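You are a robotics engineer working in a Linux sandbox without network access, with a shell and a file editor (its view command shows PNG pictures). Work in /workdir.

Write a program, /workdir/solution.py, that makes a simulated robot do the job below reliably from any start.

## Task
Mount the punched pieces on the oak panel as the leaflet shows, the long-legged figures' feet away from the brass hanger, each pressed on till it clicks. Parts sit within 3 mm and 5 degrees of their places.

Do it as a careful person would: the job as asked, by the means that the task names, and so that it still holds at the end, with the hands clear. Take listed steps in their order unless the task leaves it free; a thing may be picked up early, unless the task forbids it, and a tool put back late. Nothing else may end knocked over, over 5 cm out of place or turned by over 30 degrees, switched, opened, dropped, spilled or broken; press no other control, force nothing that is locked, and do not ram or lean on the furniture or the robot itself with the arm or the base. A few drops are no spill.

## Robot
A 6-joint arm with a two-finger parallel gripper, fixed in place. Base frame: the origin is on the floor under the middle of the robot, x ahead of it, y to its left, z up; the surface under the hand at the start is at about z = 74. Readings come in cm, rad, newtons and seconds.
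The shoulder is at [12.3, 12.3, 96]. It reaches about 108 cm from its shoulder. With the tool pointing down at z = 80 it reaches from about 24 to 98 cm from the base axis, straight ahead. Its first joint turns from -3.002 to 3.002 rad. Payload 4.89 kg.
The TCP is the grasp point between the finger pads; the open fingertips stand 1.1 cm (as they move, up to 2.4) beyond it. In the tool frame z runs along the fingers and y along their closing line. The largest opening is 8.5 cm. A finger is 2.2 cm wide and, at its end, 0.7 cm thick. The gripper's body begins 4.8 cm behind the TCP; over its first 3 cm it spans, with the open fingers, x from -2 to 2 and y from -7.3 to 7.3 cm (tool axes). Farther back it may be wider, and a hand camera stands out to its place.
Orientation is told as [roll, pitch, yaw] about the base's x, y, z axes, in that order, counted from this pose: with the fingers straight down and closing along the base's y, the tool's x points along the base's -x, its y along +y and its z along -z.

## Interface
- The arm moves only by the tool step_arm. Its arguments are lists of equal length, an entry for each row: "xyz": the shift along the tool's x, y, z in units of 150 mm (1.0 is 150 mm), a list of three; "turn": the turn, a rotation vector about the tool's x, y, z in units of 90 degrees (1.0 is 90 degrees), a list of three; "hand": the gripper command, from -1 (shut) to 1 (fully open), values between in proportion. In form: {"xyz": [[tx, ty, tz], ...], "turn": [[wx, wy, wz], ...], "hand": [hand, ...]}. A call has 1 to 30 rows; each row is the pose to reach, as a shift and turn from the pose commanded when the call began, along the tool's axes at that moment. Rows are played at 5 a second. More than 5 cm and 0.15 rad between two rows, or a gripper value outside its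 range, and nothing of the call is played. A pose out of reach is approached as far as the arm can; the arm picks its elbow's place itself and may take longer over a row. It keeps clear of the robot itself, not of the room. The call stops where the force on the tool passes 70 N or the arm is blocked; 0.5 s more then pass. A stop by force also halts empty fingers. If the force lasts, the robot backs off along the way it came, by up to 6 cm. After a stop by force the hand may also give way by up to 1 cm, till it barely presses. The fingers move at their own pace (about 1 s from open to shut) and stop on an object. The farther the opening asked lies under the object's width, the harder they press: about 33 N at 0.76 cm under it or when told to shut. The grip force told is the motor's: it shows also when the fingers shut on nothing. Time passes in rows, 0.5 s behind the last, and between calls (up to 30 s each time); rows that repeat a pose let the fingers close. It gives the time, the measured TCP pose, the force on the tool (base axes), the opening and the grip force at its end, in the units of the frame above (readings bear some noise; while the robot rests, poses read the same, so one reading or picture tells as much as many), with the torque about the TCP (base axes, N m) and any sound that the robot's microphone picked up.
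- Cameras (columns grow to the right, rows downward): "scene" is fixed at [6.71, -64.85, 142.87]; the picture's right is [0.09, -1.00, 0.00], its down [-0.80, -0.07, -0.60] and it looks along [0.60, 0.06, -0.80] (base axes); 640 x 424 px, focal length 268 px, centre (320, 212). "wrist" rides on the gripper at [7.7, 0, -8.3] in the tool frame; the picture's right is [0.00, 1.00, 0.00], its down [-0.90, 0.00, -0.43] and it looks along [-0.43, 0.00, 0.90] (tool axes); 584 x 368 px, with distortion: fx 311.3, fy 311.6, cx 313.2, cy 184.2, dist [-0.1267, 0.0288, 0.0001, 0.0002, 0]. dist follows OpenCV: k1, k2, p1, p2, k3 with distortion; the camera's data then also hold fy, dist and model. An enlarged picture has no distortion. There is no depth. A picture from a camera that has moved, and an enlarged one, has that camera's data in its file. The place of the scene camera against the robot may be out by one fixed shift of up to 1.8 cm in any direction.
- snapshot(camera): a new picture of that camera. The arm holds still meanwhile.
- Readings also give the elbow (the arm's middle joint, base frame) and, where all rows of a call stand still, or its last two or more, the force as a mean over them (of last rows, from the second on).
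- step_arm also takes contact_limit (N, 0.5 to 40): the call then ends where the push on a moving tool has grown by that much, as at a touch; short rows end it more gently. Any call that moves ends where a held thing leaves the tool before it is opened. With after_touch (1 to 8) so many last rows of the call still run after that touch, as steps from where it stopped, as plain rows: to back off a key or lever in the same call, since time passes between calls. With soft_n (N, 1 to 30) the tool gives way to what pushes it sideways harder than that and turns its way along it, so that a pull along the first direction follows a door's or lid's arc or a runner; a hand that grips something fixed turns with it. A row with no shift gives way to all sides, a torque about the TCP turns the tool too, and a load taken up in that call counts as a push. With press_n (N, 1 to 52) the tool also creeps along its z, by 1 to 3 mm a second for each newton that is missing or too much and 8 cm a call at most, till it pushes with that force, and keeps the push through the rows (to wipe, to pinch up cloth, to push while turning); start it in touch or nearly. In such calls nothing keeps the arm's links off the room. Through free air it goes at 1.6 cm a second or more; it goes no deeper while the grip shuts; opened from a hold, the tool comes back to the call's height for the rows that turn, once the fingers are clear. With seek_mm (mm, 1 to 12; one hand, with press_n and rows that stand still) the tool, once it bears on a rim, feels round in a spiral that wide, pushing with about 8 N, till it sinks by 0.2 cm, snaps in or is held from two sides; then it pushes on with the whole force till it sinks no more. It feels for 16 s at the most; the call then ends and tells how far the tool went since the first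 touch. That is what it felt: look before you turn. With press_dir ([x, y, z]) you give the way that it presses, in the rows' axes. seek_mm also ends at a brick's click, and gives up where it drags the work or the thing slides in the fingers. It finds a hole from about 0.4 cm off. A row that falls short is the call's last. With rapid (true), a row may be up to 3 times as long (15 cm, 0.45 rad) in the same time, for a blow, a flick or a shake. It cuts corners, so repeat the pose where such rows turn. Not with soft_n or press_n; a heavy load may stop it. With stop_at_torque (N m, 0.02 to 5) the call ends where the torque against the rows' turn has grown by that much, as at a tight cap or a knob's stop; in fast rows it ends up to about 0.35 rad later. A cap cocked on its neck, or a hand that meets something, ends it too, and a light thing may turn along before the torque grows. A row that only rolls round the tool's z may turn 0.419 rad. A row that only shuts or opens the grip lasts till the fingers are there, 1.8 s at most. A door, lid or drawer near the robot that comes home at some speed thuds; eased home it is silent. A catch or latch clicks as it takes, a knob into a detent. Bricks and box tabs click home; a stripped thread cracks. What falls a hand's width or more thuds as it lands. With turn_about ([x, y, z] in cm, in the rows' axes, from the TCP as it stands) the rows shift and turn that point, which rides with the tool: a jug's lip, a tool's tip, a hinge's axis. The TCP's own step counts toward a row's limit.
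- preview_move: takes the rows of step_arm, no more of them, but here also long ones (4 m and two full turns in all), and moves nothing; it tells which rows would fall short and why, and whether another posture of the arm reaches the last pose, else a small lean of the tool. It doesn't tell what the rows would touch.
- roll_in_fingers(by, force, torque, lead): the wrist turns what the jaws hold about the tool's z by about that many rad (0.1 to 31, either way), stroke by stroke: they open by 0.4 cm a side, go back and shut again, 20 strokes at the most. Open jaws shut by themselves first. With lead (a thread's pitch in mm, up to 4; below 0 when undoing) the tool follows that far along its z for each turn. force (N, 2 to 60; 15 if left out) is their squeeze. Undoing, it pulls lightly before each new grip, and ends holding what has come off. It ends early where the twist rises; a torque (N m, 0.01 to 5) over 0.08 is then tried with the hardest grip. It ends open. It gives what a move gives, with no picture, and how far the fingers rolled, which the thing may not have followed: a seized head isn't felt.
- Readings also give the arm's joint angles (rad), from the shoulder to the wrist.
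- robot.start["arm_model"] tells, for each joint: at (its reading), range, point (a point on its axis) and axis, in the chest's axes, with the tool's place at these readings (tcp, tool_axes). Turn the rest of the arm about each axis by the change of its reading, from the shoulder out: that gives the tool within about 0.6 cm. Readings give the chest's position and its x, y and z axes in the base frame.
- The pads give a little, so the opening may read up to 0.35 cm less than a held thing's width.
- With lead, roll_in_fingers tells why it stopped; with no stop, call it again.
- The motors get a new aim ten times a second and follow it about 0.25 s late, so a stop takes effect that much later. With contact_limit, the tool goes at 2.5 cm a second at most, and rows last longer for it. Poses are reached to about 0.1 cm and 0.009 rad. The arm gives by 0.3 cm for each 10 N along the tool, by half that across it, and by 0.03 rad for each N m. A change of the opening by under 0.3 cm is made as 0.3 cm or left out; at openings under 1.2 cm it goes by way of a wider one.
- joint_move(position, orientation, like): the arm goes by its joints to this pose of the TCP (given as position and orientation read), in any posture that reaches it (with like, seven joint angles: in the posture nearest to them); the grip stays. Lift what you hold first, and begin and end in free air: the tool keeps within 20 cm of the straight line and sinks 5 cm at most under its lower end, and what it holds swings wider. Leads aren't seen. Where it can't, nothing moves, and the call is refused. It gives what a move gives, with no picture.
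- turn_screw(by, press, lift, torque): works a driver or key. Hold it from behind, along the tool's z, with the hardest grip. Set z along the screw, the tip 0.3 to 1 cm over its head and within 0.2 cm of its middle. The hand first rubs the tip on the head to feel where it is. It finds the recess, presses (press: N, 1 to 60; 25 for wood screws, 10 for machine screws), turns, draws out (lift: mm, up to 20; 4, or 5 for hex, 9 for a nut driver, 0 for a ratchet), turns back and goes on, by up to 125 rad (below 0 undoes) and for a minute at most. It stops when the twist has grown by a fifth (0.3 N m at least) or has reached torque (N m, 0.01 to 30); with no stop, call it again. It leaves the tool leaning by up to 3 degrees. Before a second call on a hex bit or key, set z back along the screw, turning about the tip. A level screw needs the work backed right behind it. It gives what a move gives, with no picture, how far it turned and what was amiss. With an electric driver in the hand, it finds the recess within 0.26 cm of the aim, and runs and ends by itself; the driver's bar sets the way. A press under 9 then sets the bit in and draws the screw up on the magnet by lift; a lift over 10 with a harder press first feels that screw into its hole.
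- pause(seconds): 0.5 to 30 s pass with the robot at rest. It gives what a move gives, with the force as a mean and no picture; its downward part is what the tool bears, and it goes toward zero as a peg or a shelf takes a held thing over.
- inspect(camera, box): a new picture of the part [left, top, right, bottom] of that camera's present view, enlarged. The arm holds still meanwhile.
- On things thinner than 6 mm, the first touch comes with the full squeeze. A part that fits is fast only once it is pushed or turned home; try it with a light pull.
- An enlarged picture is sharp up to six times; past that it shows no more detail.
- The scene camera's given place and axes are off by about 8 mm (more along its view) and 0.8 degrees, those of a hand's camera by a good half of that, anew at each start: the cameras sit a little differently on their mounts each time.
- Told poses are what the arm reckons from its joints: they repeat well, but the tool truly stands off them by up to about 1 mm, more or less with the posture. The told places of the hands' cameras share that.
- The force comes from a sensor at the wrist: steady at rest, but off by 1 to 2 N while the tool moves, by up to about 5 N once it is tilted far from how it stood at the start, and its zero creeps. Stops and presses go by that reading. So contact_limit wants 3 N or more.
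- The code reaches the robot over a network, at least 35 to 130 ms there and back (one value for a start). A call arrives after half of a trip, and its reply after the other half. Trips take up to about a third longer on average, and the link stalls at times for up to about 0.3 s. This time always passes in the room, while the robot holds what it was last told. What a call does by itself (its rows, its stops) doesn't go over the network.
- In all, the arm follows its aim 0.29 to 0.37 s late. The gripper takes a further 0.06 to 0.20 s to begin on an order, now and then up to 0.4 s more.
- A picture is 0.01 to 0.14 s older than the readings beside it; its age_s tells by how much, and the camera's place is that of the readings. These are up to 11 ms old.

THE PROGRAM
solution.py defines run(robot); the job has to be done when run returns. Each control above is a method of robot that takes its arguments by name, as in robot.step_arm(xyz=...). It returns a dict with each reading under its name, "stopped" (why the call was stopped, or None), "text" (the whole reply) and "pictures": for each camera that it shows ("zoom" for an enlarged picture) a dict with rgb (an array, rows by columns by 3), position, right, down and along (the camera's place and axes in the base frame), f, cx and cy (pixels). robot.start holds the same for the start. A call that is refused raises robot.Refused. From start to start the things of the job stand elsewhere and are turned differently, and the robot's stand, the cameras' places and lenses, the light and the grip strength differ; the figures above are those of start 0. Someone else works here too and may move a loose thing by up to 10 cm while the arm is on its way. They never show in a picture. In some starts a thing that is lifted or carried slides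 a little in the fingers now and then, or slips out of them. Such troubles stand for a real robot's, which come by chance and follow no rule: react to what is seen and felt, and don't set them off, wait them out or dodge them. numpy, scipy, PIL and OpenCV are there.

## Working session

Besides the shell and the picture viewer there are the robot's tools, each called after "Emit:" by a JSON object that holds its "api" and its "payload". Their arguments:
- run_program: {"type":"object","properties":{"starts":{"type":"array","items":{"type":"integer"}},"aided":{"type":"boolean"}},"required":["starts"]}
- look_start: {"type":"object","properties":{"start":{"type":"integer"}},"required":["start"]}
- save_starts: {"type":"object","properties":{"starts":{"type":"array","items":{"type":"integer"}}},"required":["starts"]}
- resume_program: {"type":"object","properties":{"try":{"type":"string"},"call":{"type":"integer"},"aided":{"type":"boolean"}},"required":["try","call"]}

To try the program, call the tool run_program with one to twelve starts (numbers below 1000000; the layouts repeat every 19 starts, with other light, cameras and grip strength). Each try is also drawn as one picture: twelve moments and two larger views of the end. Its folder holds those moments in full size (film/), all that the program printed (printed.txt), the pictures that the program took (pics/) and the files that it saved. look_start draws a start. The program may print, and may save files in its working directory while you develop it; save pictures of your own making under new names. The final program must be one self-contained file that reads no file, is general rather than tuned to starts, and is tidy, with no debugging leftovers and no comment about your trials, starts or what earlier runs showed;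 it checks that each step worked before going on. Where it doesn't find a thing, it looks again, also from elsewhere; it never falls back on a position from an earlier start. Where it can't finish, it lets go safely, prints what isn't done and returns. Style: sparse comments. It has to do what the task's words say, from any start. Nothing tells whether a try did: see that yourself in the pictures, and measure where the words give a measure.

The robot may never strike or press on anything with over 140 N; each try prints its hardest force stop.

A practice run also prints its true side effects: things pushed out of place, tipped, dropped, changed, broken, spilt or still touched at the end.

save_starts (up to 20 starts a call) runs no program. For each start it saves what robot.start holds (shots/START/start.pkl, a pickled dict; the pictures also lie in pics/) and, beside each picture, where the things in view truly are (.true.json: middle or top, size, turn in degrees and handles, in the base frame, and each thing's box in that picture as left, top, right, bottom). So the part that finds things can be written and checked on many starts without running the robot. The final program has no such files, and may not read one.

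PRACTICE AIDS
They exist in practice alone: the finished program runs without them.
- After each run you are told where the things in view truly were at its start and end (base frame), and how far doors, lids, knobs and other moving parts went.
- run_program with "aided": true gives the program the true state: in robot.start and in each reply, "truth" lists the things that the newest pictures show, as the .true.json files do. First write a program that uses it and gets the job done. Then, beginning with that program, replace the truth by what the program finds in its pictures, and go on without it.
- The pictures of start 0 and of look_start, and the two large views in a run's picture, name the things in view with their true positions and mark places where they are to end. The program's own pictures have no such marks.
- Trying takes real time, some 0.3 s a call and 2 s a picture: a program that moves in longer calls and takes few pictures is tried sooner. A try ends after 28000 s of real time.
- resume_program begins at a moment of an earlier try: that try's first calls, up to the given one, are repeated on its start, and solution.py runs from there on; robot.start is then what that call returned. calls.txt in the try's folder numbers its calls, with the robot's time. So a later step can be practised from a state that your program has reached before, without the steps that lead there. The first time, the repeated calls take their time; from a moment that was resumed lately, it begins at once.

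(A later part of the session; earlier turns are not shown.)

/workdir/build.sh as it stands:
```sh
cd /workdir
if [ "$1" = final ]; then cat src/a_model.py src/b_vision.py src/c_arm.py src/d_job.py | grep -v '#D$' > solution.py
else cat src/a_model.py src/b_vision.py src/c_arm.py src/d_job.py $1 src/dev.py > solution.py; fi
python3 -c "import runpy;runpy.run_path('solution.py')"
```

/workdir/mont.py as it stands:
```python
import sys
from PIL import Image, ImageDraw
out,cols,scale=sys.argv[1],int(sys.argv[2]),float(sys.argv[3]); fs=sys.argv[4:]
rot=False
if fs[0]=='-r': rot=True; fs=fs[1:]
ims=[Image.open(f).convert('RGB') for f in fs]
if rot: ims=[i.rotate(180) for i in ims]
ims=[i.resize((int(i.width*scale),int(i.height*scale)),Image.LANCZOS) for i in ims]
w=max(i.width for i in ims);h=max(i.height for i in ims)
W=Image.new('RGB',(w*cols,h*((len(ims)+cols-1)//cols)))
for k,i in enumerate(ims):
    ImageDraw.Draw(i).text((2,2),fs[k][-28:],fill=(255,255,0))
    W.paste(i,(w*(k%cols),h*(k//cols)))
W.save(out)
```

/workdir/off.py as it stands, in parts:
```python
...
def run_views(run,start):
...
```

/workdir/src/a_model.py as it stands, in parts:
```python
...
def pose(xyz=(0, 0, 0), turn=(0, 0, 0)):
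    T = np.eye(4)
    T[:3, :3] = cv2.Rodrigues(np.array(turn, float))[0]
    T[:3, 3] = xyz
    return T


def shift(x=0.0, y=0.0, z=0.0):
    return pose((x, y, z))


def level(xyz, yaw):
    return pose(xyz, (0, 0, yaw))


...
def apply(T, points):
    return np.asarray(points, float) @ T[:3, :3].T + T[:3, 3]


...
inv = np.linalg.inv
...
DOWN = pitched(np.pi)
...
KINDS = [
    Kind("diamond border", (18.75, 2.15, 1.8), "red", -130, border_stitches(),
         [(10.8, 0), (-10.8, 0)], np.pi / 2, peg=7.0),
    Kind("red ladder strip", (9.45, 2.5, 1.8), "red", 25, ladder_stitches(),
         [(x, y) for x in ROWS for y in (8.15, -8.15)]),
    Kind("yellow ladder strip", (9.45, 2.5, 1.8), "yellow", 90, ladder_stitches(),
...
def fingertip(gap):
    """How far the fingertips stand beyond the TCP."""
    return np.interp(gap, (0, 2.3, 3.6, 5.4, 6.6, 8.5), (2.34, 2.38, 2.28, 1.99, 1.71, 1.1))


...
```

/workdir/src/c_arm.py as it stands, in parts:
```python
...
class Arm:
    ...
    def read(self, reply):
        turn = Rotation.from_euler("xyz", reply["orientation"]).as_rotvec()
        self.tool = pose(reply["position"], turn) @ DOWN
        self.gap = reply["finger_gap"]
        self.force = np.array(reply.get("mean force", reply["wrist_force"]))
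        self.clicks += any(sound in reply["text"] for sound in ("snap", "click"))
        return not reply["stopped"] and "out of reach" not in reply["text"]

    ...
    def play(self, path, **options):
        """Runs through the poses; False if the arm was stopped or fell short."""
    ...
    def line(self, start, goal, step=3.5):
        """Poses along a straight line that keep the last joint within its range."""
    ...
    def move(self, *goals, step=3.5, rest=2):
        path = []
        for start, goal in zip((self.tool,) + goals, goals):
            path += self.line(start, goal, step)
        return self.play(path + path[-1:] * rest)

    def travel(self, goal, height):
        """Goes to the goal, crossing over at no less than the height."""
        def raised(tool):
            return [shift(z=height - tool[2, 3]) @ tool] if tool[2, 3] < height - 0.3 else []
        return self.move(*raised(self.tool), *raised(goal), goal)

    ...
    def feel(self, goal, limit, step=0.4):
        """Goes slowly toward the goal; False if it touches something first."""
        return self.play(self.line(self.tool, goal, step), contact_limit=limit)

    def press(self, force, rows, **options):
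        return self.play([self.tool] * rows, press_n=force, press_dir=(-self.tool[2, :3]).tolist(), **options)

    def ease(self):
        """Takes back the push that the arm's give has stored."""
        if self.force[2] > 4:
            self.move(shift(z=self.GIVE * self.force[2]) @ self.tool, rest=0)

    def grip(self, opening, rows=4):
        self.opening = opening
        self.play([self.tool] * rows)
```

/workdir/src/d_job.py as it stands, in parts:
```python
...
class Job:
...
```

```bash
cd /workdir && cat > odd.py <<'E'
import sys,re,glob
# print the attempts that were not a plain pick and mount
verbose='-v' in sys.argv
for a in sys.argv[1:]:
  if a=='-v': continue
  run,_,st=a.partition('_')
  for d in sorted(glob.glob(f'runs/{int(run):03d}_start{st or "*"}')):
    t=open(d+'/log.txt').read().split('===== '); print('#####',d)
    for b in t[1:]:
        L=b.strip().split('\n'); k=[l.split()[0] for l in L[1:] if not l.startswith('  #') and not l.startswith('All')]
        if k!=['plan','see','see','held','panel','near','touch','seated'] or 'snap' not in b:
            print('=====',L[0],L[2].split()[0] if len(L)>2 else '')
            for l in L[1:]:
                if l.startswith('  #'):
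                    if verbose or ('stopped' in l and 'touch' not in l) or 'out of reach' in l or 'thud' in l: print(re.sub(r' T\[.*?\]|, .press_dir.*?\]','',l)[:175])
                elif not l.startswith(('near','panel')) or verbose: print(l[:130])
E
python3 odd.py 8
```

```text
##### runs/008_start10
===== red ladder strip 5 #101
plan 4.08 -0.2 0.0 0.0 3.141592653589793 0 1.12 0.0
see [99.07 -7.78 76.42] yaw115.2 rp[0.25 0.01] 0.99 1.0
see [99.08 -7.78 76.45] yaw115.2 rp[ 0.09 -0.08] 0.985 1.0
lay [95.98 -2.99 76.41] yaw135.0 rp[0. 0.]
held [ 0.17 -0.15 -1.16] yaw179.9 rp[ -0.17 -11.87] was [ 0.26 -0.06 -1.27] yaw179.7 rp[ -0.07 -11.48] 0.976 0.98
===== yellow ladder strip 7 #167
plan 0.36 0.0 0.0 0 3.141592653589793 0 0.9 0.0
see [ 44.6  -61.38  76.45] yaw45.1 rp[0.05 0.05] 0.994 1.0
plan 0.35 0.0 0.0 0 3.141592653589793 0 0.9 0.0
see [ 44.57 -61.36  76.44] yaw45.1 rp[0.03 0.01] 0.995 1.0
see [ 44.6  -61.39  76.47] yaw45.1 rp[-0.11 -0.08] 0.995 1.0
held [-0.1  -0.17 -1.54] yaw-179.9 rp[ 0.06 -0.48] was [ 0.   -0.07 -1.53] yaw179.7 rp[-0.11 -0.31] 0.992 0.98
touch [-0.05 -0.03  0.2 ] yaw-0.1 rp[-0.18  0.01]
seated [ 0.03 -0.04  0.05] yaw-0.2 rp[-0.17 -0.02] 0.996 1
##### runs/008_start12
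===== red ladder strip 5 #98
Stopped: no red ladder strip was found lying face up.
Not mounted: 1 x red ladder strip, 2 x yellow ladder strip, 2 x horned figure block, 2 x long-legged figure block.
##### runs/008_start13
===== diamond border 0 #17
plan 0.28 0.0 0.0 0 0 1.8 0.9 0.0
see [76.51  5.48 76.56] yaw45.1 rp[0.02 0.06] 0.998 1.0
see [77.95  8.16 77.02] yaw45.7 rp[-0.11  1.63] 0.968 0.84
plan 0.26 0.0 0.0 0 0 1.8 0.9 0.0
see [81.26 11.55 76.58] yaw45.7 rp[-0.01  0.11] 0.996 1.0
plan 0.25 0.0 0.0 0 0 1.8 0.9 0.0
see [81.27 11.56 76.57] yaw45.7 rp[-0.07  0.08] 0.998 1.0
see [81.26 11.56 76.57] yaw45.7 rp[-0.09  0.07] 0.998 1.0
held [ 1.83 -0.09 -1.73] yaw0.0 rp[-0.23  3.11] was [ 1.79 -0.05 -1.48] yaw-0.0 rp[-0.32  0.3 ] 0.987 0.82
touch [ 0.03 -0.    0.33] yaw-0.1 rp[-0.23 -0.  ]
seated [ 0.07 -0.01  0.03] yaw0.2 rp[-0.2   0.02] 0.998 1
===== red ladder strip 4 #89
plan 3.97 -0.1 0.0 0.0 0 1 1.01 0.0
see [98.74  3.7  76.65] yaw53.3 rp[-0.11  0.07] 0.992 1.0
see [98.72  3.7  76.64] yaw53.2 rp[-0.12  0.09] 0.989 1.0
lay [95.61  3.03 76.54] yaw90.0 rp[0. 0.]
held [ 1.   -0.02 -1.46] yaw-0.0 rp[0.06 5.78] was [ 1.05 -0.05 -1.49] yaw-0.0 rp[-0.01  5.59] 0.967 1.0
===== red ladder strip 4 #101
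plan 0.44 0.0 0.0 0 3.141592653589793 0 0.9 0.0
see [95.57  3.06 76.55] yaw89.8 rp[-0.15  0.15] 0.992 1.0
see [95.6   3.04 76.58] yaw89.8 rp[-0.2   0.15] 0.99 1.0
  #107 t194.0 n14  p[87.27, -7.11, 83.79] o[0.005, -0.006, -1.264] F[-0.3, 0.4, 0.7] g1.51/0.0 stopped in row 6: the held thing left the tool; the commanded pose is now the me
again red ladder strip [ 58.72 -46.09  76.28] yaw123.4 rp[-0.3   0.62] 0.97
===== red ladder strip 5 #128
Stopped: no red ladder strip was found lying face up.
Not mounted: 1 x red ladder strip, 2 x yellow ladder strip, 2 x horned figure block, 2 x long-legged figure block.
##### runs/008_start2
===== diamond border 0 #17
plan 0.25 0.0 0.0 0 0 1.8 0.9 0.0
see [68.77 11.58 76.56] yaw45.2 rp[0.03 0.13] 0.999 1.0
see [68.78 11.56 76.57] yaw45.2 rp[-0.    0.16] 0.999 1.0
held [ 1.79  0.15 -1.47] yaw-0.1 rp[ 0.23 -0.25] was [ 1.79 -0.01 -1.45] yaw0.1 rp[ 0.11 -0.24] 0.965 0.86
touch [-0.03 -0.02  0.64] yaw0.1 rp[-0.03 -0.09]
held [ 1.78  0.18 -1.42] yaw-0.1 rp[ 0.2  -0.24] was [ 1.79  0.15 -1.47] yaw-0.1 rp[ 0.23 -0.25] 0.966 0.86
touch [-0.   -0.01  0.39] yaw-0.4 rp[-0.06 -0.03]
seated [0.04 0.29 0.07] yaw-2.1 rp[-0.2  0.1] 0.998 1
===== diamond border 1 #39
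plan 0.02 0.0 0.0 0 3.141592653589793 1.8 0.9 0.0
see [ 34.46 -26.44  76.54] yaw113.7 rp[ 0.04 -0.21] 0.999 1.0
see [ 34.47 -26.46  76.56] yaw113.7 rp[ 0.08 -0.14] 0.999 1.0
held [ 1.89  0.17 -1.42] yaw-179.8 rp[-0.31  0.27] was [ 1.8  -0.04 -1.43] yaw180.0 rp[0.19 0.26] 0.977 0.85
touch [-0.    0.04  0.58] yaw0.1 rp[-0.16  0.06]
held [ 1.87  0.16 -1.41] yaw-179.8 rp[-0.29  0.37] was [ 1.89  0.17 -1.42] yaw-179.8 rp[-0.31  0.27] 0.979 0.85
touch [-0.01  0.01  0.19] yaw0.2 rp[-0.03 -0.13]
seated [-0.05 -0.01  0.05] yaw0.1 rp[ 0.06 -0.09] 0.998 1
===== yellow ladder strip 7 #140
plan 0.05 0.0 0.0 0 3.141592653589793 0 0.9 0.0
see [ 35.12 -48.11  76.58] yaw97.7 rp[-0.32 -0.04] 0.996 1.0
see [ 35.14 -48.14  76.56] yaw97.7 rp[-0.22  0.01] 0.995 1.0
held [-0.12 -0.13 -1.45] yaw-179.8 rp[ 0.15 -0.66] was [-0.02  0.02 -1.5 ] yaw179.9 rp[ 0.3  -0.28] 0.99 0.99
touch [-0.06  0.    0.59] yaw-0.3 rp[0.13 0.28]
held [-0.12 -0.09 -1.43] yaw-179.8 rp[ 0.08 -0.8 ] was [-0.12 -0.13 -1.45] yaw-179.8 rp[ 0.15 -0.66] 0.99 1.0
touch [-0.03  0.01  0.18] yaw-0.2 rp[0.07 0.04]
seated [-0.03  0.03  0.02] yaw-0.3 rp[-0.21  0.05] 0.996 1
##### runs/008_start8
===== diamond border 0 #17
plan 0.24 0.0 0.0 0 3.141592653589793 1.8 0.9 0.0
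see [ 38.33 -37.79  76.61] yaw71.5 rp[ 0.43 -0.21] 0.996 1.0
see [ 38.3  -37.81  76.63] yaw71.5 rp[-0.   -0.21] 0.996 1.0
held [ 1.9  -0.15 -1.53] yaw-179.4 rp[-0.26 -0.13] was [ 1.82 -0.   -1.54] yaw-179.6 rp[-0.12 -0.32] 0.996 0.84
  #25 t57.1 n2  p[57.93, -24.36, 83.63] o[-0.009, -0.007, -2.358] F[0.0, -0.4, 0.1] g1.16/0.2 stopped in row 2: the held thing left the tool; the commanded pose is now the mea
again diamond border [86.77  3.89 76.59] yaw102.8 rp[-4.43  0.2 ] 0.99
again diamond border [ 56.57 -25.53  78.3 ] yaw45.1 rp[-3.25 -0.04] 0.99
===== red ladder strip 3 #81
plan 0.44 0.0 0.0 0 3.141592653589793 0 0.9 0.0
see [ 47.06 -50.45  76.6 ] yaw33.8 rp[0.06 0.28] 0.992 1.0
see [ 47.07 -50.45  76.61] yaw33.8 rp[-0.08  0.1 ] 0.99 1.0
  #87 t159.5 n19  p[50.51, -48.67, 83.98] o[0.002, -0.002, -2.153] F[-0.4, -0.8, -0.2] g1.51/0.0 stopped in row 6: the held thing left the tool; the commanded pose is now the 
again red ladder strip [ 58.46 -53.01  76.29] yaw135.0 rp[-0.57  1.13] 0.97
again red ladder strip [102.71 -18.99  76.43] yaw77.6 rp[ 4.88 -0.29] 0.93
again red ladder strip [ 47.08 -48.44  76.59] yaw47.4 rp[2.03 0.53] 0.98
===== red ladder strip 3 #90
plan 0.37 0.0 0.0 0 3.141592653589793 0 0.9 0.0
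see [ 47.06 -48.45  76.62] yaw47.5 rp[-0.06  0.22] 0.989 1.0
see [ 47.07 -48.44  76.62] yaw47.5 rp[-0.13  0.14] 0.99 1.0
  #96 t173.5 n17  p[48.08, -46.84, 83.89] o[0.002, 0.0, -2.116] F[-0.4, -0.2, 0.4] g1.45/0.1 stopped in row 4: the held thing left the tool; the commanded pose is now the meas
again red ladder strip [ 58.46 -53.01  76.29] yaw135.0 rp[-0.57  1.13] 0.97
again red ladder strip [102.71 -18.99  76.43] yaw77.6 rp[ 4.88 -0.29] 0.93
again red ladder strip [ 46.95 -48.42  76.58] yaw47.7 rp[2.11 0.56] 0.98
===== red ladder strip 5 #130
plan 8.23 0.0 0.4 0.0 3.141592653589793 0 0.85 0.0
see [102.54 -19.17  76.54] yaw77.3 rp[0.36 0.49] 0.987 1.0
see [102.56 -19.19  76.61] yaw77.4 rp[-0.41  0.26] 0.987 1.0
lay [ 91.91 -15.9   76.61] yaw90.0 rp[0. 0.]
held [ 0.03  0.01 -1.4 ] yaw-179.6 rp[11.07 -0.34] was [ 0.04  0.4  -1.41] yaw-179.6 rp[23.03 -0.02] 0.977 1.0
===== red ladder strip 5 #143
plan 0.37 0.0 0.0 0 3.141592653589793 0 0.9 0.0
see [ 91.91 -15.92  76.58] yaw90.0 rp[0.17 0.34] 0.989 1.0
see [ 91.93 -15.91  76.6 ] yaw90.0 rp[-0.02  0.24] 0.985 1.0
held [-0.12  0.03 -1.39] yaw-179.4 rp[-0.26 -0.77] was [-0.06 -0.02 -1.43] yaw-179.9 rp[-0.03 -0.28] 0.958 1.0
touch [ 0.09 -0.02  1.75] yaw0.3 rp[-0.31 -0.37]
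held [-0.09  0.04 -1.36] yaw-179.3 rp[-0.22 -0.92] was [-0.12  0.03 -1.39] yaw-179.4 rp[-0.26 -0.77] 0.957 1.0
touch [-0.05 -0.    0.13] yaw-0.0 rp[0.14 0.45]
seated [ 0.02  0.   -0.07] yaw-0.2 rp[-0.25  0.36] 0.99 1
===== yellow ladder strip 7 #180
plan 4.08 -0.2 0.0 0.0 0 0 1.12 0.0
see [99.52 -5.82 76.61] yaw38.4 rp[-0.08 -0.05] 0.995 1.0
see [99.5  -5.81 76.64] yaw38.3 rp[-0.07  0.03] 0.993 1.0
lay [96.15 -6.   76.61] yaw45.0 rp[0. 0.]
held [ 0.17  0.19 -1.22] yaw0.6 rp[ 0.68 11.64] was [ 0.18  0.03 -1.22] yaw-0.4 rp[ 0.13 11.67] 0.983 0.97
##### runs/008_start9
===== diamond border 0 #17
plan 0.35 0.0 0.0 0 0 1.8 0.9 0.0
see [85.79  9.94 76.34] yaw63.2 rp[-0.2   0.09] 0.998 1.0
see [85.77  9.93 76.36] yaw63.1 rp[-0.18  0.08] 0.998 1.0
held [ 1.71  0.19 -1.54] yaw-0.2 rp[ 0.   -0.06] was [ 1.77 -0.   -1.5 ] yaw-0.2 rp[ 0.11 -0.03] 0.979 0.85
touch [ 0.   -0.    0.41] yaw-0.2 rp[ 0.14 -0.18]
held [ 1.73  0.21 -1.52] yaw-0.1 rp[ 0.03 -0.22] was [ 1.71  0.19 -1.54] yaw-0.2 rp[ 0.   -0.06] 0.979 0.85
touch [ 0.01 -0.    0.21] yaw-0.0 rp[ 0.05 -0.12]
seated [0.01 0.03 0.03] yaw0.0 rp[-0.33  0.06] 0.998 1
===== red ladder strip 4 #86
plan 5.21 -0.4 0.0 0.0 0 1 1.12 0.0
see [102.27  -3.37  76.28] yaw49.4 rp[ 1.22 -0.21] 0.0 0.0
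again red ladder strip [ 51.6  -21.93  76.09] yaw33.4 rp[-0.74 -1.22] 0.98
again red ladder strip [96.08 -7.61 76.37] yaw49.2 rp[0.99 0.08] 0.96
===== yellow ladder strip 7 #139
plan 6.42 0.0 0.25 0.0 3.141592653589793 0 1.21 0.0
see [100.58 -17.75  76.35] yaw81.1 rp[ 0.45 -0.02] 0.996 1.0
see [100.6  -17.77  76.38] yaw81.1 rp[ 0.25 -0.05] 0.996 1.0
lay [ 94.96 -15.69  76.35] yaw90.0 rp[0. 0.]
held [-0.07  0.01 -1.17] yaw179.9 rp[ 6.69 -0.38] was [-0.03  0.29 -1.24] yaw-179.8 rp[14.57 -0.33] 0.993 1.0
```

```bash
cd /workdir && cat > err.py <<'E'
exec(open('off.py').read())
import re
def nums(l): return [float(x) for x in re.findall(r'-?\d+\.?\d*',l)]
def P(v): return level(v[:3],np.radians(v[3]))@pose(turn=np.radians([v[4],v[5],0]))
run=int(sys.argv[1])
for st in sys.argv[2:]:
    get,panel,mount=run_views(run,int(st))
    L=open(f'runs/{run:03d}_start{st}/log.txt').read().split('\n')
    print(st,[l for l in L if l.startswith('calib')][0])
    E=[]
    for a,b,c in zip(L,L[1:],L[2:]):
        if a.startswith('====='): kind=[k for k in KINDS if k.name in a][0]
        if b.startswith('held') and c.startswith('panel'):
            view,tool,gap,tr=get(int(a.split('pic')[1])); tr=tr['things'] if isinstance(tr,dict) else tr
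            F=tool@inv(DOWN)@P(nums(b)); panel=panel@P(nums(c))
            t=min((t for t in tr if t['name']==kind.name),key=lambda t:np.linalg.norm(F[:3,3]-t['centre']))
            tp=[t for t in tr if t['name']=='oak panel'][0]
            e1=(apply(F,(0,0,-kind.height/2))-t['centre'])@tool[:3,:3]; e2=(apply(panel,(1.15,0,-.45))-tp['centre'])@tool[:3,:3]
            E.append(e1-e2)
            if len(sys.argv)==3: print(a.split()[-1],kind.name[:4],e1,e2,e1-e2,c)
    print('mean',np.mean(E,0),'sd',np.std(E,0))
E
python3 err.py 8 2; python3 err.py 8 8 9 10 12 13; sed -n '/===== diamond border 0/,/===== diamond border 1/p' runs/008_start2/log.txt | cut -c1-200 | tail -26
```

```text
2 calibrate [ 60.81 -20.21  76.34] yaw125.9 rp[ 0.01 -0.15] [-0.09  0.44 -1.13] yaw-0.1 rp[ 0.67 -0.26] 26.0
pic10 diam [ 0.12  0.11 -0.12] [ 0.18  0.15 -0.06] [-0.06 -0.04 -0.06] panel [-0.02 -0.02 -0.13] yaw0.0 rp[0. 0.] 20.0
pic11 diam [ 0.18  0.16 -0.2 ] [ 0.19  0.16 -0.08] [-0.01 -0.01 -0.12] panel [0.01 0.01 0.02] yaw-0.0 rp[-0. -0.] 20.0
pic15 diam [ 0.15  0.14 -0.15] [ 0.18  0.23 -0.17] [-0.03 -0.08  0.02] panel [0.3  0.34 0.09] yaw-1.7 rp[0. 0.] 12.0
pic16 diam [ 0.11  0.14 -0.2 ] [ 0.19  0.22 -0.19] [-0.08 -0.08 -0.01] panel [-0.    0.01  0.02] yaw-0.1 rp[ 0. -0.] 17.0
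pic20 red  [ 0.07 -0.18 -0.17] [ 0.16 -0.18 -0.19] [-0.09 -0.01  0.02] panel [-0.06 -0.01  0.  ] yaw0.0 rp[0. 0.] 20.0
pic24 red  [ 0.2  -0.21 -0.25] [ 0.2  -0.19 -0.19] [-0.   -0.02 -0.06] panel [ 0.04  0.01 -0.  ] yaw0.1 rp[-0.  0.] 15.0
pic28 red  [ 0.16 -0.18 -0.18] [ 0.17 -0.2  -0.21] [-0.01  0.01  0.03] panel [-0.03  0.01  0.02] yaw-0.1 rp[0. 0.] 11.0
pic32 red  [ 0.14 -0.19 -0.21] [ 0.18 -0.21 -0.21] [-0.04  0.02 -0.  ] panel [ 0.01  0.01 -0.  ] yaw-0.0 rp[0. 0.] 10.0
pic36 yell [ 0.21 -0.18 -0.22] [ 0.18 -0.18 -0.21] [ 0.03  0.   -0.01] panel [-0.   -0.03 -0.  ] yaw0.1 rp[-0.  0.] 21.0
pic40 yell [ 0.17 -0.2  -0.22] [ 0.16 -0.21 -0.23] [0.   0.01 0.01] panel [-0.02  0.03  0.02] yaw-0.0 rp[-0.  0.] 14.0
pic41 yell [ 0.16 -0.24 -0.27] [ 0.19 -0.2  -0.24] [-0.03 -0.04 -0.03] panel [ 0.03 -0.01  0.01] yaw0.0 rp[-0. -0.] 14.0
pic45 horn [-0.19  0.21 -0.21] [-0.2   0.18 -0.26] [0.01 0.03 0.05] panel [ 0.01 -0.02  0.02] yaw-0.0 rp[ 0. -0.] 12.0
pic49 horn [-0.23  0.08 -0.25] [-0.23  0.16 -0.25] [ 0.01 -0.08 -0.  ] panel [ 0.03 -0.02 -0.01] yaw0.0 rp[ 0. -0.] 12.0
pic53 long [-0.18  0.22 -0.21] [-0.22  0.23 -0.24] [ 0.04 -0.01  0.03] panel [-0.01  0.07 -0.01] yaw0.0 rp[0. 0.] 16.0
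pic57 long [ 0.12 -0.23 -0.18] [ 0.17 -0.23 -0.24] [-0.06 -0.    0.06] panel [-0.05  0.    0.  ] yaw0.0 rp[-0.  0.] 12.0
mean [-0.02 -0.02 -0.01] sd [0.04 0.04 0.05]
8 calibrate [ 64.08 -33.17  76.41] yaw-44.9 rp[-0.06  0.17] [-0.3   0.37 -0.05] yaw-0.7 rp[-0.19  0.33] 33.0
mean [-0.01  0.    0.05] sd [0.06 0.04 0.03]
9 calibrate [ 69.97 -27.33  76.15] yaw-45.1 rp[-0.01  0.09] [0.26 0.65 0.16] yaw0.1 rp[-0.07 -0.03] 30.0
mean [-0.01 -0.    0.02] sd [0.06 0.04 0.05]
10 calibrate [ 58.8  -18.42  76.21] yaw-53.4 rp[-0.06  0.2 ] [ 0.29  0.03 -0.61] yaw0.1 rp[-0.06  0.16] 31.0
mean [-0.03  0.03  0.01] sd [0.05 0.05 0.04]
12 calibrate [ 61.64 -22.58  76.2 ] yaw40.4 rp[-0.04 -0.  ] [-0.38 -0.2   0.36] yaw0.1 rp[0.18 0.01] 29.0
mean [-0.02 -0.04  0.02] sd [0.07 0.03 0.06]
13 calibrate [ 64.8  -25.35  76.34] yaw-44.9 rp[-0.02  0.11] [-0.11 -0.17  0.15] yaw0.0 rp[0.13 0.11] 30.0
mean [-0.02 -0.   -0.03] sd [0.06 0.03 0.03]
  #23 t55.1 n12  p[53.08, -12.57, 83.79] o[0.004, -0.002, 0.63] F[-0.05, -0.83, -0.09] T[0.02, 0.1, 0.0] g2.16/35.4
  #24 snapshot pic10
held [ 1.79  0.15 -1.47] yaw-0.1 rp[ 0.23 -0.25] was [ 1.79 -0.01 -1.45] yaw0.1 rp[ 0.11 -0.24] 0.965 0.86
panel [-0.02 -0.02 -0.13] yaw0.0 rp[0. 0.] 20.0
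  #25 t58.0 n9 {'contact_limit': 4} p[53.12, -12.63, 80.47] o[-0.002, 0.003, 0.63] F[0.1, -0.2, 0.0] T[0.02, 0.03, 0.01] g2.16/35.8
near [-0.02  0.03  0.95] yaw0.1 rp[-0.03 -0.09]
  #26 t59.6 n10 {'contact_limit': 4} p[53.14, -12.68, 80.16] o[-0.002, 0.003, 0.63] F[0.6, -0.2, 0.1] T[0.06, 0.04, 0.0] g2.16/35.8 stopped in row 5: touch
touch [-0.03 -0.02  0.64] yaw0.1 rp[-0.03 -0.09]
  #27 t61.1 n4  p[53.15, -12.67, 83.76] o[0.002, 0.012, 0.621] F[-0.28, -0.36, -0.02] T[0.07, 0.02, -0.02] g2.16/35.4
  #28 t62.4 n3  p[53.23, -12.57, 83.63] o[-0.002, 0.004, 0.63] F[0.15, -0.37, -0.25] T[0.06, 0.04, -0.01] g2.16/34.6
  #29 snapshot pic11
held [ 1.78  0.18 -1.42] yaw-0.1 rp[ 0.2  -0.24] was [ 1.79  0.15 -1.47] yaw-0.1 rp[ 0.23 -0.25] 0.966 0.86
panel [0.01 0.01 0.02] yaw-0.0 rp[-0. -0.] 20.0
  #30 t64.0 n2  p[53.13, -12.68, 83.44] o[-0.004, 0.004, 0.63] F[0.1, -0.1, -0.1] T[0.0, 0.02, -0.01] g2.16/35.3
  #31 t66.3 n8 {'contact_limit': 4} p[53.2, -12.7, 80.47] o[-0.002, 0.004, 0.63] F[0.1, -0.5, 0.1] T[0.05, 0.01, 0.01] g2.16/35.5
near [ 0.   -0.05  0.98] yaw0.2 rp[-0.06 -0.03]
  #32 t68.3 n10 {'contact_limit': 4} p[53.16, -12.66, 79.88] o[-0.002, 0.004, 0.621] F[0.6, -0.3, 0.2] T[0.03, 0.07, -0.01] g2.16/35.2 stopped in row 7: touch
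touch [-0.   -0.01  0.39] yaw-0.4 rp[-0.06 -0.03]
  #33 t85.8 n4 {'press_n': 12, 'press_dir': [-0.003999989333341744, 0.0019999826666989334, 0.9999900000273333], 'seek_mm': 4} p[53.01, -12.37, 79.57] o[0.002, 0.007, 0.585] F[-0.03, 0.4, 7.33] T[0.02,
  #34 t88.1 n8 {'press_n': 22, 'press_dir': [-0.00699994283347327, -0.001999949666899683, 0.9999735001497079]} p[53.03, -12.34, 79.45] o[-0.001, 0.002, 0.583] F[2.12, 2.67, 19.57] T[0.03, 0.02, 0.2] g
  #35 t89.1 n1  p[53.03, -12.34, 79.45] o[-0.001, 0.002, 0.583] F[4.5, 1.0, 7.3] T[-0.01, -0.13, 0.19] g2.16/35.4
  #36 t91.4 n2  p[53.03, -12.34, 79.45] o[-0.001, 0.004, 0.583] F[0.07, -0.06, 0.27] T[-0.03, 0.02, 0.0] g2.96/0.1
  #37 t93.1 n5  p[52.84, -12.38, 86.12] o[0.007, 0.003, 0.574] F[-0.17, -0.08, -0.03] T[0.0, 0.04, -0.02] g2.96/0.1
  #38 snapshot pic12
seated [0.04 0.29 0.07] yaw-2.1 rp[-0.2  0.1] 0.998 1
===== diamond border 1
```

```bash
cd /workdir && sed -n '/===== red ladder strip 5/,$p' runs/008_start12/log.txt | cut -c1-75 | paste - - | cut -c1-130; grep -A3 '#107 ' runs/008_start13/log.txt | cut -c1-100; sed -n '/===== red ladder strip 5/,$p' runs/008_start13/log.txt | tail -n +2| cut -c1-75 | paste - - | cut -c1-130
```

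```text
===== red ladder strip 5	  #97 t180.3 n18  p[64.41, -24.91, 95.15] o[0.0, 0.253, -0.616] F[-0.27, 0.
  #98 snapshot pic28	  #99 t182.9 n6  p[73.54, -34.03, 95.0] o[-0.002, 0.253, -0.643] F[-0.01, 0
  #100 snapshot pic29	  #101 t186.0 n9  p[54.43, -18.86, 94.84] o[0.16, 0.185, 0.139] F[-0.7, 0.4
  #102 snapshot pic30	  #103 t189.4 n10  p[79.8, -9.34, 95.03] o[0.004, 0.255, -0.302] F[0.21, 0.
  #104 snapshot pic31	  #105 t192.0 n6  p[87.36, -17.93, 95.0] o[-0.003, 0.155, -0.379] F[-0.1, -
  #106 snapshot pic32	  #107 t194.9 n9  p[71.13, -3.38, 94.8] o[0.154, 0.185, 0.499] F[-0.9, 0.38
  #108 snapshot pic33	  #109 t199.2 n15  p[48.85, -40.43, 94.97] o[-0.004, 0.257, -0.984] F[-0.56
  #110 snapshot pic34	  #111 t201.6 n6  p[58.04, -49.55, 95.19] o[-0.002, 0.248, -0.955] F[0.31, 
  #112 snapshot pic35	  #113 t204.8 n10  p[37.53, -33.75, 94.79] o[0.168, 0.188, -0.32] F[-0.64, 
  #114 snapshot pic36	  #115 t210.4 n22  p[91.83, 6.21, 94.65] o[-0.003, 0.049, -0.086] F[-0.1, 0
  #116 snapshot pic37	  #117 t212.4 n5  p[97.55, -1.87, 93.59] o[0.0, -0.146, -0.164] F[0.67, -0.
  #118 snapshot pic38	  #119 t215.5 n10  p[86.47, 12.21, 94.79] o[0.131, 0.148, 0.733] F[-0.71, 0
  #120 snapshot pic39	  #121 t222.0 n27  p[33.23, -55.78, 95.24] o[-0.003, 0.248, -1.337] F[-0.39
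  #122 snapshot pic40	  #123 t224.1 n6  p[42.53, -65.08, 95.13] o[0.005, 0.25, -1.237] F[0.45, -0
  #124 snapshot pic41	  #125 t227.1 n10  p[21.26, -48.09, 94.87] o[0.161, 0.189, -0.757] F[-0.37,
  #126 snapshot pic42	Stopped: no red ladder strip was found lying face up.
  #127 t228.8 n3  p[21.27, -48.1, 94.87] o[0.161, 0.189, -0.757] F[0.17, -0	Not mounted: 1 x red ladder strip, 2 x yellow ladder s
  #107 t194.0 n14  p[87.27, -7.11, 83.79] o[0.005, -0.006, -1.264] F[-0.3, 0.4, 0.7] T[-0.07, -0.02,
  #108 t197.1 n12  p[87.1, -7.02, 95.29] o[0.0, 0.25, -0.251] F[-0.07, 0.01, 0.13] T[-0.01, 0.03, -0
  #109 snapshot pic32
again red ladder strip [ 58.72 -46.09  76.28] yaw123.4 rp[-0.3   0.62] 0.97
  #127 t226.2 n6  p[64.39, -25.13, 95.31] o[-0.002, 0.251, -0.62] F[-0.03, 	  #128 snapshot pic37
  #129 t228.9 n6  p[73.47, -34.33, 95.17] o[-0.004, 0.253, -0.651] F[0.06, 	  #130 snapshot pic38
  #131 t232.1 n10  p[48.87, -40.65, 95.17] o[0.0, 0.246, -0.99] F[0.09, -1.	  #132 snapshot pic39
  #133 t234.5 n6  p[58.07, -49.82, 95.21] o[0.002, 0.255, -0.948] F[0.29, -	  #134 snapshot pic40
  #135 t237.8 n11  p[54.39, -19.09, 94.98] o[0.162, 0.189, 0.138] F[0.12, 0	  #136 snapshot pic41
  #137 t240.8 n9  p[37.57, -33.95, 94.92] o[0.164, 0.19, -0.327] F[-0.11, -	  #138 snapshot pic42
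  #139 t245.1 n16  p[79.95, -9.79, 95.21] o[0.002, 0.251, -0.313] F[0.21, 0	  #140 snapshot pic43
  #141 t247.5 n6  p[87.36, -18.16, 95.16] o[-0.002, 0.152, -0.382] F[0.27, 	  #142 snapshot pic44
  #143 t250.4 n9  p[71.02, -3.72, 94.93] o[0.157, 0.192, 0.496] F[0.26, -0.	  #144 snapshot pic45
  #145 t255.7 n21  p[33.48, -56.29, 94.99] o[0.003, 0.253, -1.33] F[-0.35, 	  #146 snapshot pic46
  #147 t257.9 n6  p[42.57, -65.27, 95.24] o[0.002, 0.253, -1.246] F[0.21, -	  #148 snapshot pic47
  #149 t260.8 n10  p[21.15, -48.46, 94.91] o[0.159, 0.188, -0.751] F[-0.79,	  #150 snapshot pic48
  #151 t267.5 n28  p[91.74, 6.11, 94.87] o[0.005, 0.054, -0.089] F[-0.46, -	  #152 snapshot pic49
  #153 t269.5 n5  p[97.61, -2.1, 93.82] o[-0.002, -0.15, -0.166] F[0.26, -0	  #154 snapshot pic50
  #155 t272.6 n10  p[86.45, 12.01, 94.89] o[0.124, 0.149, 0.731] F[0.13, 0.	  #156 snapshot pic51
Stopped: no red ladder strip was found lying face up.	  #157 t274.2 n3  p[86.45, 12.0, 94.89] o[0.124, 0.149, 0.731] F[0.44, -0.0
Not mounted: 1 x red ladder strip, 2 x yellow ladder strip, 2 x horned figu	
```

```bash
cd /workdir && cat > pk.py <<'E'
import sys,glob,subprocess
out=[]
for a in sys.argv[1:]:
    if '_' in a:
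        run,_,st=a.partition('_')
        d=glob.glob(f'runs/{int(run):03d}_start{st or "*"}')[0]
        fs=[f for f in sorted(glob.glob(d+'/pics/*.png')) if '/000_' not in f]
    else: out.append(fs[int(a)])
subprocess.run(['python3','mont.py','pics/v.png',str(min(3,len(out)) if len(out)!=4 else 2),'1']+out)
E
python3 pk.py 8_12 32 37 38 8_13 32 44 49
```

```text
(no output)
```

View /workdir/pics/v.png

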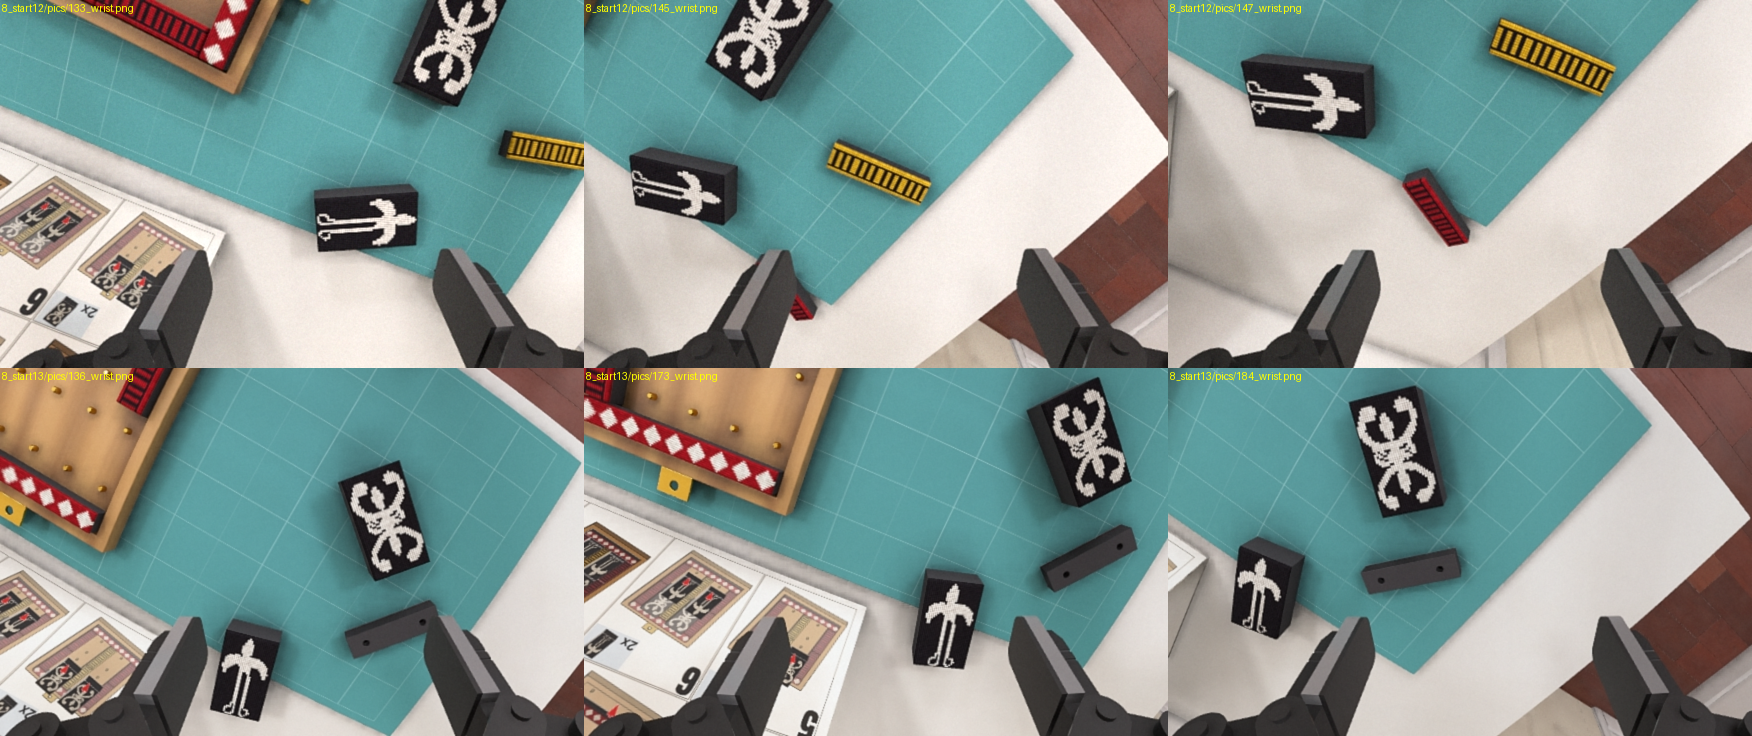

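```bash
cd /workdir && cat > src/x1.py <<'E'

def things(robot):
    t=robot.snapshot(camera='wrist')['truth']
    return t['things'] if isinstance(t,dict) else t
def run(robot):
    job=Job(robot); arm=job.arm; kind=KINDS[1]
    def state(at):
        t=min((t for t in things(robot) if t['name']==kind.name),key=lambda t:np.linalg.norm(np.array(t['centre'][:2])-at[:2]))
        print('STATE',t['centre'],t['yaw'],t['tilt'],t['size'],t['foot_top_z']); return t
    t=state(np.array([97,-1]))
    U=level((*t['centre'][:2],76.4),np.radians(t['yaw']+90))
    hold=shift(z=-.9)@DOWN@shift(z=-fingertip(2.5))
    arm.opening=3.8; arm.travel(U@hold@shift(z=-3),85); arm.feel(U@hold,5); arm.grip(1.5,3)
    U=level((91,8,76.4),np.radians(90))
    arm.travel(shift(z=.5)@U@hold,83); arm.feel(shift(z=-.3)@U@hold,4,.15); arm.ease()
    w,h=2.5,1.8
    U=level((91,8,74.6),np.radians(90))
    for n in range(4):
        gap=np.hypot(w,h)+1.2
        arm.grip(gap,3)
        def tool(y,z): return U@shift(0,w/2+.3+y+gap/2,z+fingertip(gap))@DOWN
        h0=h-1.1
        path=arm.line(arm.tool,tool(-w,h0),.3)
        end=np.arctan2(w,h)+.45
        for a,s in np.linspace((0,h0),(end,h-.3),20):
            path.append(tool(s*np.sin(a)-w*np.cos(a),w*np.sin(a)+s*np.cos(a)))
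        arm.play(path+path[-1:]*2,contact_limit=8)
        arm.move(shift(z=6)@arm.tool)
        t=state(U[:2,3])
        if t['centre'][2]>75.7: w,h=1.8,2.5
        else: w,h=2.5,1.8
        U=level((*t['centre'][:2],74.6),np.radians(90))
E
sh build.sh src/x1.py; grep -n -A3 'left the' runs/008_start13/calls.txt | cut -c1-150
```

```text
(no output)
```

Emit:
{"api": "resume_program", "payload": {"try": "008_start13", "call": 108, "aided": true}}

```text
start 13: the program crashed; ended at 220 s after 10 calls; force stops 0; side effects: none; picture: runs/009_start13/film.png
truly, at the start (base frame, cm): oak panel middle [65.6, -26.0, 75.7], turned -135.0 degrees; diamond border middle [76.4, 5.6, 75.5], turned -135.0 degrees; diamond border middle [45.7, -33.8, 75.5], turned 146.0 degrees; red ladder strip middle [76.0, -12.4, 75.5], turned -17.0 degrees; red ladder strip middle [98.7, 3.8, 75.5], turned 143.0 degrees; red ladder strip middle [41.2, -39.7, 75.5], turned 62.0 degrees; red ladder strip middle [58.5, -45.8, 75.5], turned -147.0 degrees; yellow ladder strip middle [67.4, 4.8, 75.4], turned 128.0 degrees; yellow ladder strip middle [58.8, -58.2, 75.3], turned -61.0 degrees; horned figure block middle [85.9, -0.1, 76.3], turned 96.0 degrees; horned figure block middle [47.9, -53.7, 76.3], turned -132.0 degrees; long-legged figure block middle [97.6, -17.1, 76.1], turned 60.0 degrees; long-legged figure block middle [30.9, -46.7, 76.1], turned -28.0 degrees; teal project board middle [64.4, -24.8, 74.3], turned -135.0 degrees
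truly, at the end (base frame, cm): 
tries 0 snaps 0 lay 0
real 19 cpu 0 pics 2
Traceback (most recent call last):
  File "solution.py", line 1116, in run
    with contextlib.redirect_stdout(buf): _run(r)
                                          ~~~~^^^
  File "solution.py", line 1086, in run
    t=state(U[:2,3])
  File "solution.py", line 1065, in state
    t=min((t for t in things(robot) if t['name']==kind.name),key=lambda t:np.linalg.norm(np.array(t['centre'][:2])-at[:2]))
ValueError: min() iterable argument is empty
```

```bash
cd /workdir && cut -c1-200 runs/009_start13/log.txt
```

```text
  #1 snapshot pic0
STATE [97.1, -1.3, 75.5] 7.0 180 [2.5, 9.5, 1.8] [74.6, 76.4]
  #2 t201.9 n20  p[97.06, -1.29, 80.87] o[-0.002, 0.0, 1.693] F[0.08, -0.12, 0.41] T[-0.02, 0.01, 0.02] g3.8/0.1
  #3 t204.3 n8 {'contact_limit': 5} p[97.06, -1.31, 77.86] o[-0.002, 0.0, 1.693] F[0.3, -0.3, 0.5] T[0.04, 0.06, 0.01] g3.8/0.1
  #4 t206.2 n3  p[97.06, -1.31, 77.88] o[-0.002, 0.0, 1.693] F[0.2, -0.41, 0.68] T[0.05, 0.01, 0.01] g2.52/26.5
  #5 t208.9 n10  p[91.06, 8.03, 78.36] o[0.002, 0.0, 1.569] F[0.02, -0.03, 0.16] T[0.0, -0.06, 0.02] g2.52/27.2
  #6 t210.8 n6 {'contact_limit': 4} p[91.09, 8.01, 78.02] o[0.004, 0.002, 1.569] F[0.3, -0.1, 1.3] T[-0.09, 0.03, 0.03] g2.52/26.1 stopped in row 6: touch
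  #7 t212.5 n3  p[91.09, 8.02, 78.03] o[0.004, 0.002, 1.569] F[0.2, -0.07, 0.3] T[-0.01, 0.04, 0.03] g4.33/0.2
  #8 t218.7 n27 {'contact_limit': 8} p[86.23, 7.96, 79.45] o[0.004, 0.002, 1.569] F[0.33, -0.03, 0.86] T[0.02, 0.05, -0.01] g4.33/0.0
  #9 t220.2 n4  p[86.2, 7.95, 85.47] o[0.004, 0.002, 1.569] F[-0.39, -0.33, 0.62] T[0.02, -0.01, -0.02] g4.33/0.1
  #10 snapshot pic1
```

View /workdir/runs/009_start13/film.png

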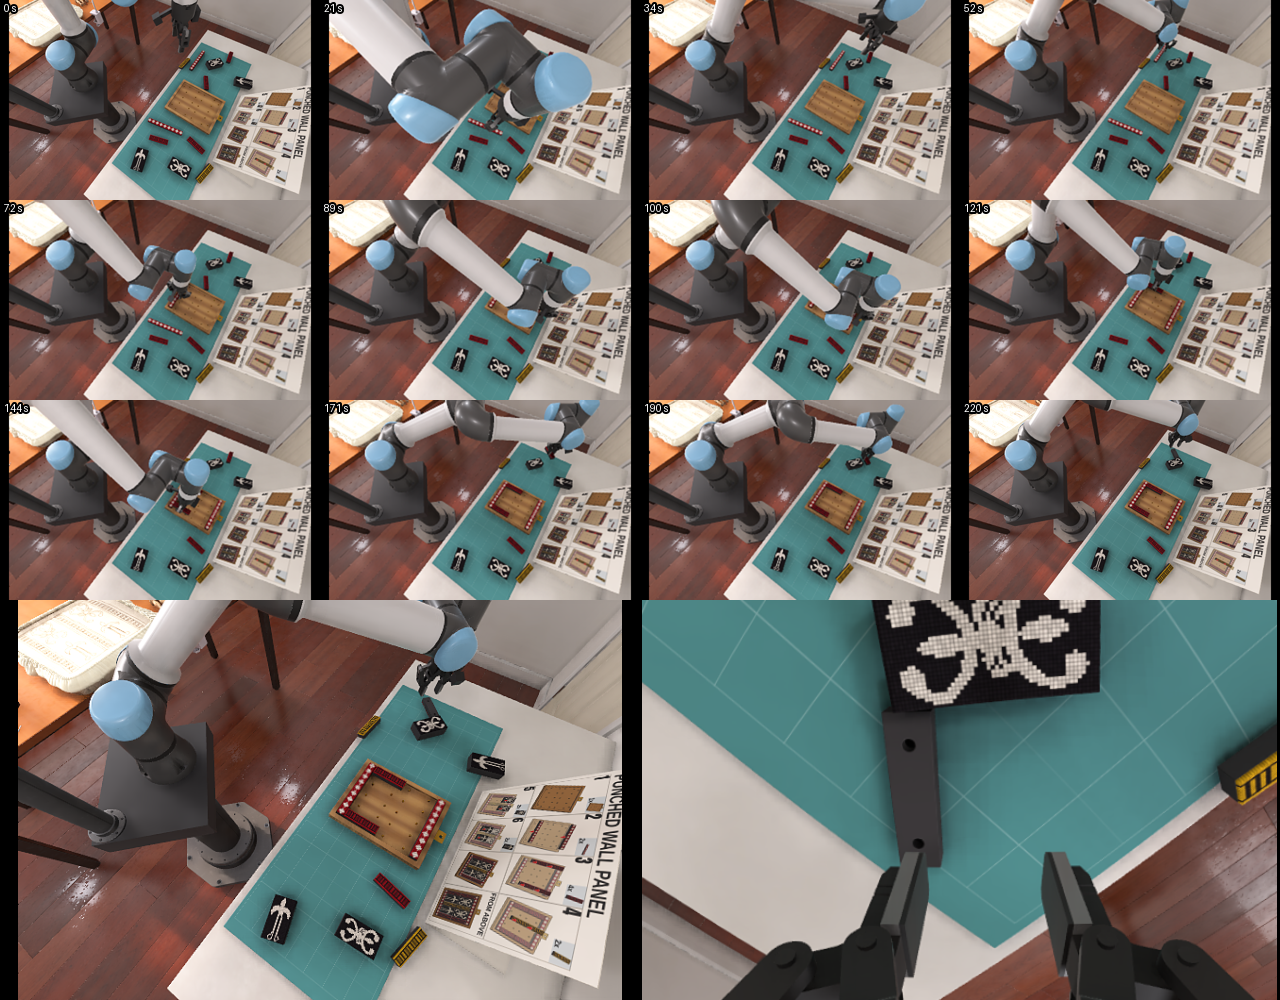

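```bash
cd /workdir && cat > src/x1.py <<'E'

def things(robot,cam):
    t=robot.snapshot(camera=cam)['truth']
    return t['things'] if isinstance(t,dict) else t
def run(robot):
    job=Job(robot); arm=job.arm; kind=KINDS[1]
    def state(at):
        for cam in ('wrist','scene'):
            for t in things(robot,cam):
                if t['name']==kind.name and np.linalg.norm(np.array(t['centre'][:2])-at[:2])<6:
                    print('STATE',t['centre'],t['yaw'],t['tilt'],t['size'],t['foot_top_z']); return t
    t=state(np.array([97,-1]))
    U=level((*t['centre'][:2],76.4),np.radians(t['yaw']+90))
    hold=shift(z=-.9)@DOWN@shift(z=-fingertip(2.5))
    arm.opening=3.8; arm.travel(U@hold@shift(z=-3),85); arm.feel(U@hold,5); arm.grip(1.5,3)
    U=level((73,-4,76.4),np.radians(90))
    arm.travel(shift(z=.5)@U@hold,83); arm.feel(shift(z=-.3)@U@hold,4,.15)
    arm.press(10,5)
    for _ in range(2): arm.play(arm.line(arm.tool,shift(1)@arm.tool,.2))
    arm.ease()
    w,h=2.5,1.8
    U=level((75,-4,74.6),np.radians(90))
    for n,(h0,h1) in enumerate(((.7,1.5),(1.2,1.3),(.3,1.6))):
        gap=np.hypot(w,h)+1.2
        arm.grip(gap,3)
        def tool(y,z): return U@shift(0,w/2+.3+y+gap/2,z+fingertip(gap))@DOWN
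        if n: arm.travel(tool(-w-.8,h0),83)
        path=arm.line(arm.tool,tool(-w,h0),.3)
        arm.play(path)
        end=np.arctan2(w,h)+.45
        path=[tool(s*np.sin(a)-w*np.cos(a),w*np.sin(a)+s*np.cos(a)) for a,s in np.linspace((0,h0),(end,h1),20)]
        for i in range(0,20,4):
            arm.play(path[i:i+4]); state(U[:2,3])
        arm.move(shift(z=6)@arm.tool)
        t=state(U[:2,3])
        if t['centre'][2]>75.7: w,h=1.8,2.5
        else: w,h=2.5,1.8
        U=level((*t['centre'][:2],74.6),np.radians(90))
E
sh build.sh src/x1.py
```

```text
(no output)
```

Emit:
{"api": "resume_program", "payload": {"try": "008_start13", "call": 108, "aided": true}}

```text
start 13: the program ran to its end; ended at 259 s after 55 calls; force stops 0; side effects: none; picture: runs/010_start13/film.png
truly, at the start (base frame, cm): oak panel middle [65.6, -26.0, 75.7], turned -135.0 degrees; diamond border middle [76.4, 5.6, 75.5], turned -135.0 degrees; diamond border middle [45.7, -33.8, 75.5], turned 146.0 degrees; red ladder strip middle [76.0, -12.4, 75.5], turned -17.0 degrees; red ladder strip middle [98.7, 3.8, 75.5], turned 143.0 degrees; red ladder strip middle [41.2, -39.7, 75.5], turned 62.0 degrees; red ladder strip middle [58.5, -45.8, 75.5], turned -147.0 degrees; yellow ladder strip middle [67.4, 4.8, 75.4], turned 128.0 degrees; yellow ladder strip middle [58.8, -58.2, 75.3], turned -61.0 degrees; horned figure block middle [85.9, -0.1, 76.3], turned 96.0 degrees; horned figure block middle [47.9, -53.7, 76.3], turned -132.0 degrees; long-legged figure block middle [97.6, -17.1, 76.1], turned 60.0 degrees; long-legged figure block middle [30.9, -46.7, 76.1], turned -28.0 degrees; teal project board middle [64.4, -24.8, 74.3], turned -135.0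 degrees
truly, at the end (base frame, cm): oak panel middle [65.6, -26.0, 75.7], turned -135.0 degrees; diamond border middle [57.1, -17.6, 77.1], turned -135.0 degrees; diamond border middle [72.4, -32.8, 77.1], turned -135.0 degrees; red ladder strip middle [67.1, -16.0, 77.1], turned 45.0 degrees; red ladder strip middle [72.5, -4.0, 75.5], turned 0.0 degrees; red ladder strip middle [55.6, -27.6, 77.1], turned 45.0 degrees; red ladder strip middle [58.5, -45.8, 75.5], turned -147.0 degrees; yellow ladder strip middle [67.4, 4.8, 75.4], turned 128.0 degrees; yellow ladder strip middle [58.8, -58.2, 75.3], turned -61.0 degrees; horned figure block middle [85.9, -0.1, 76.3], turned 96.0 degrees; horned figure block middle [47.9, -53.7, 76.3], turned -132.0 degrees; long-legged figure block middle [97.6, -17.1, 76.1], turned 60.0 degrees; long-legged figure block middle [30.9, -46.7, 76.1], turned -28.0 degrees; teal project board middle [64.4, -24.8, 74.3], turned -135.0 degrees; panel leaflet middle [86.0, -46.1, 87.3], turned -135.0 degrees
tries 0 snaps 0 lay 0
real 61 cpu 1 pics 20
```

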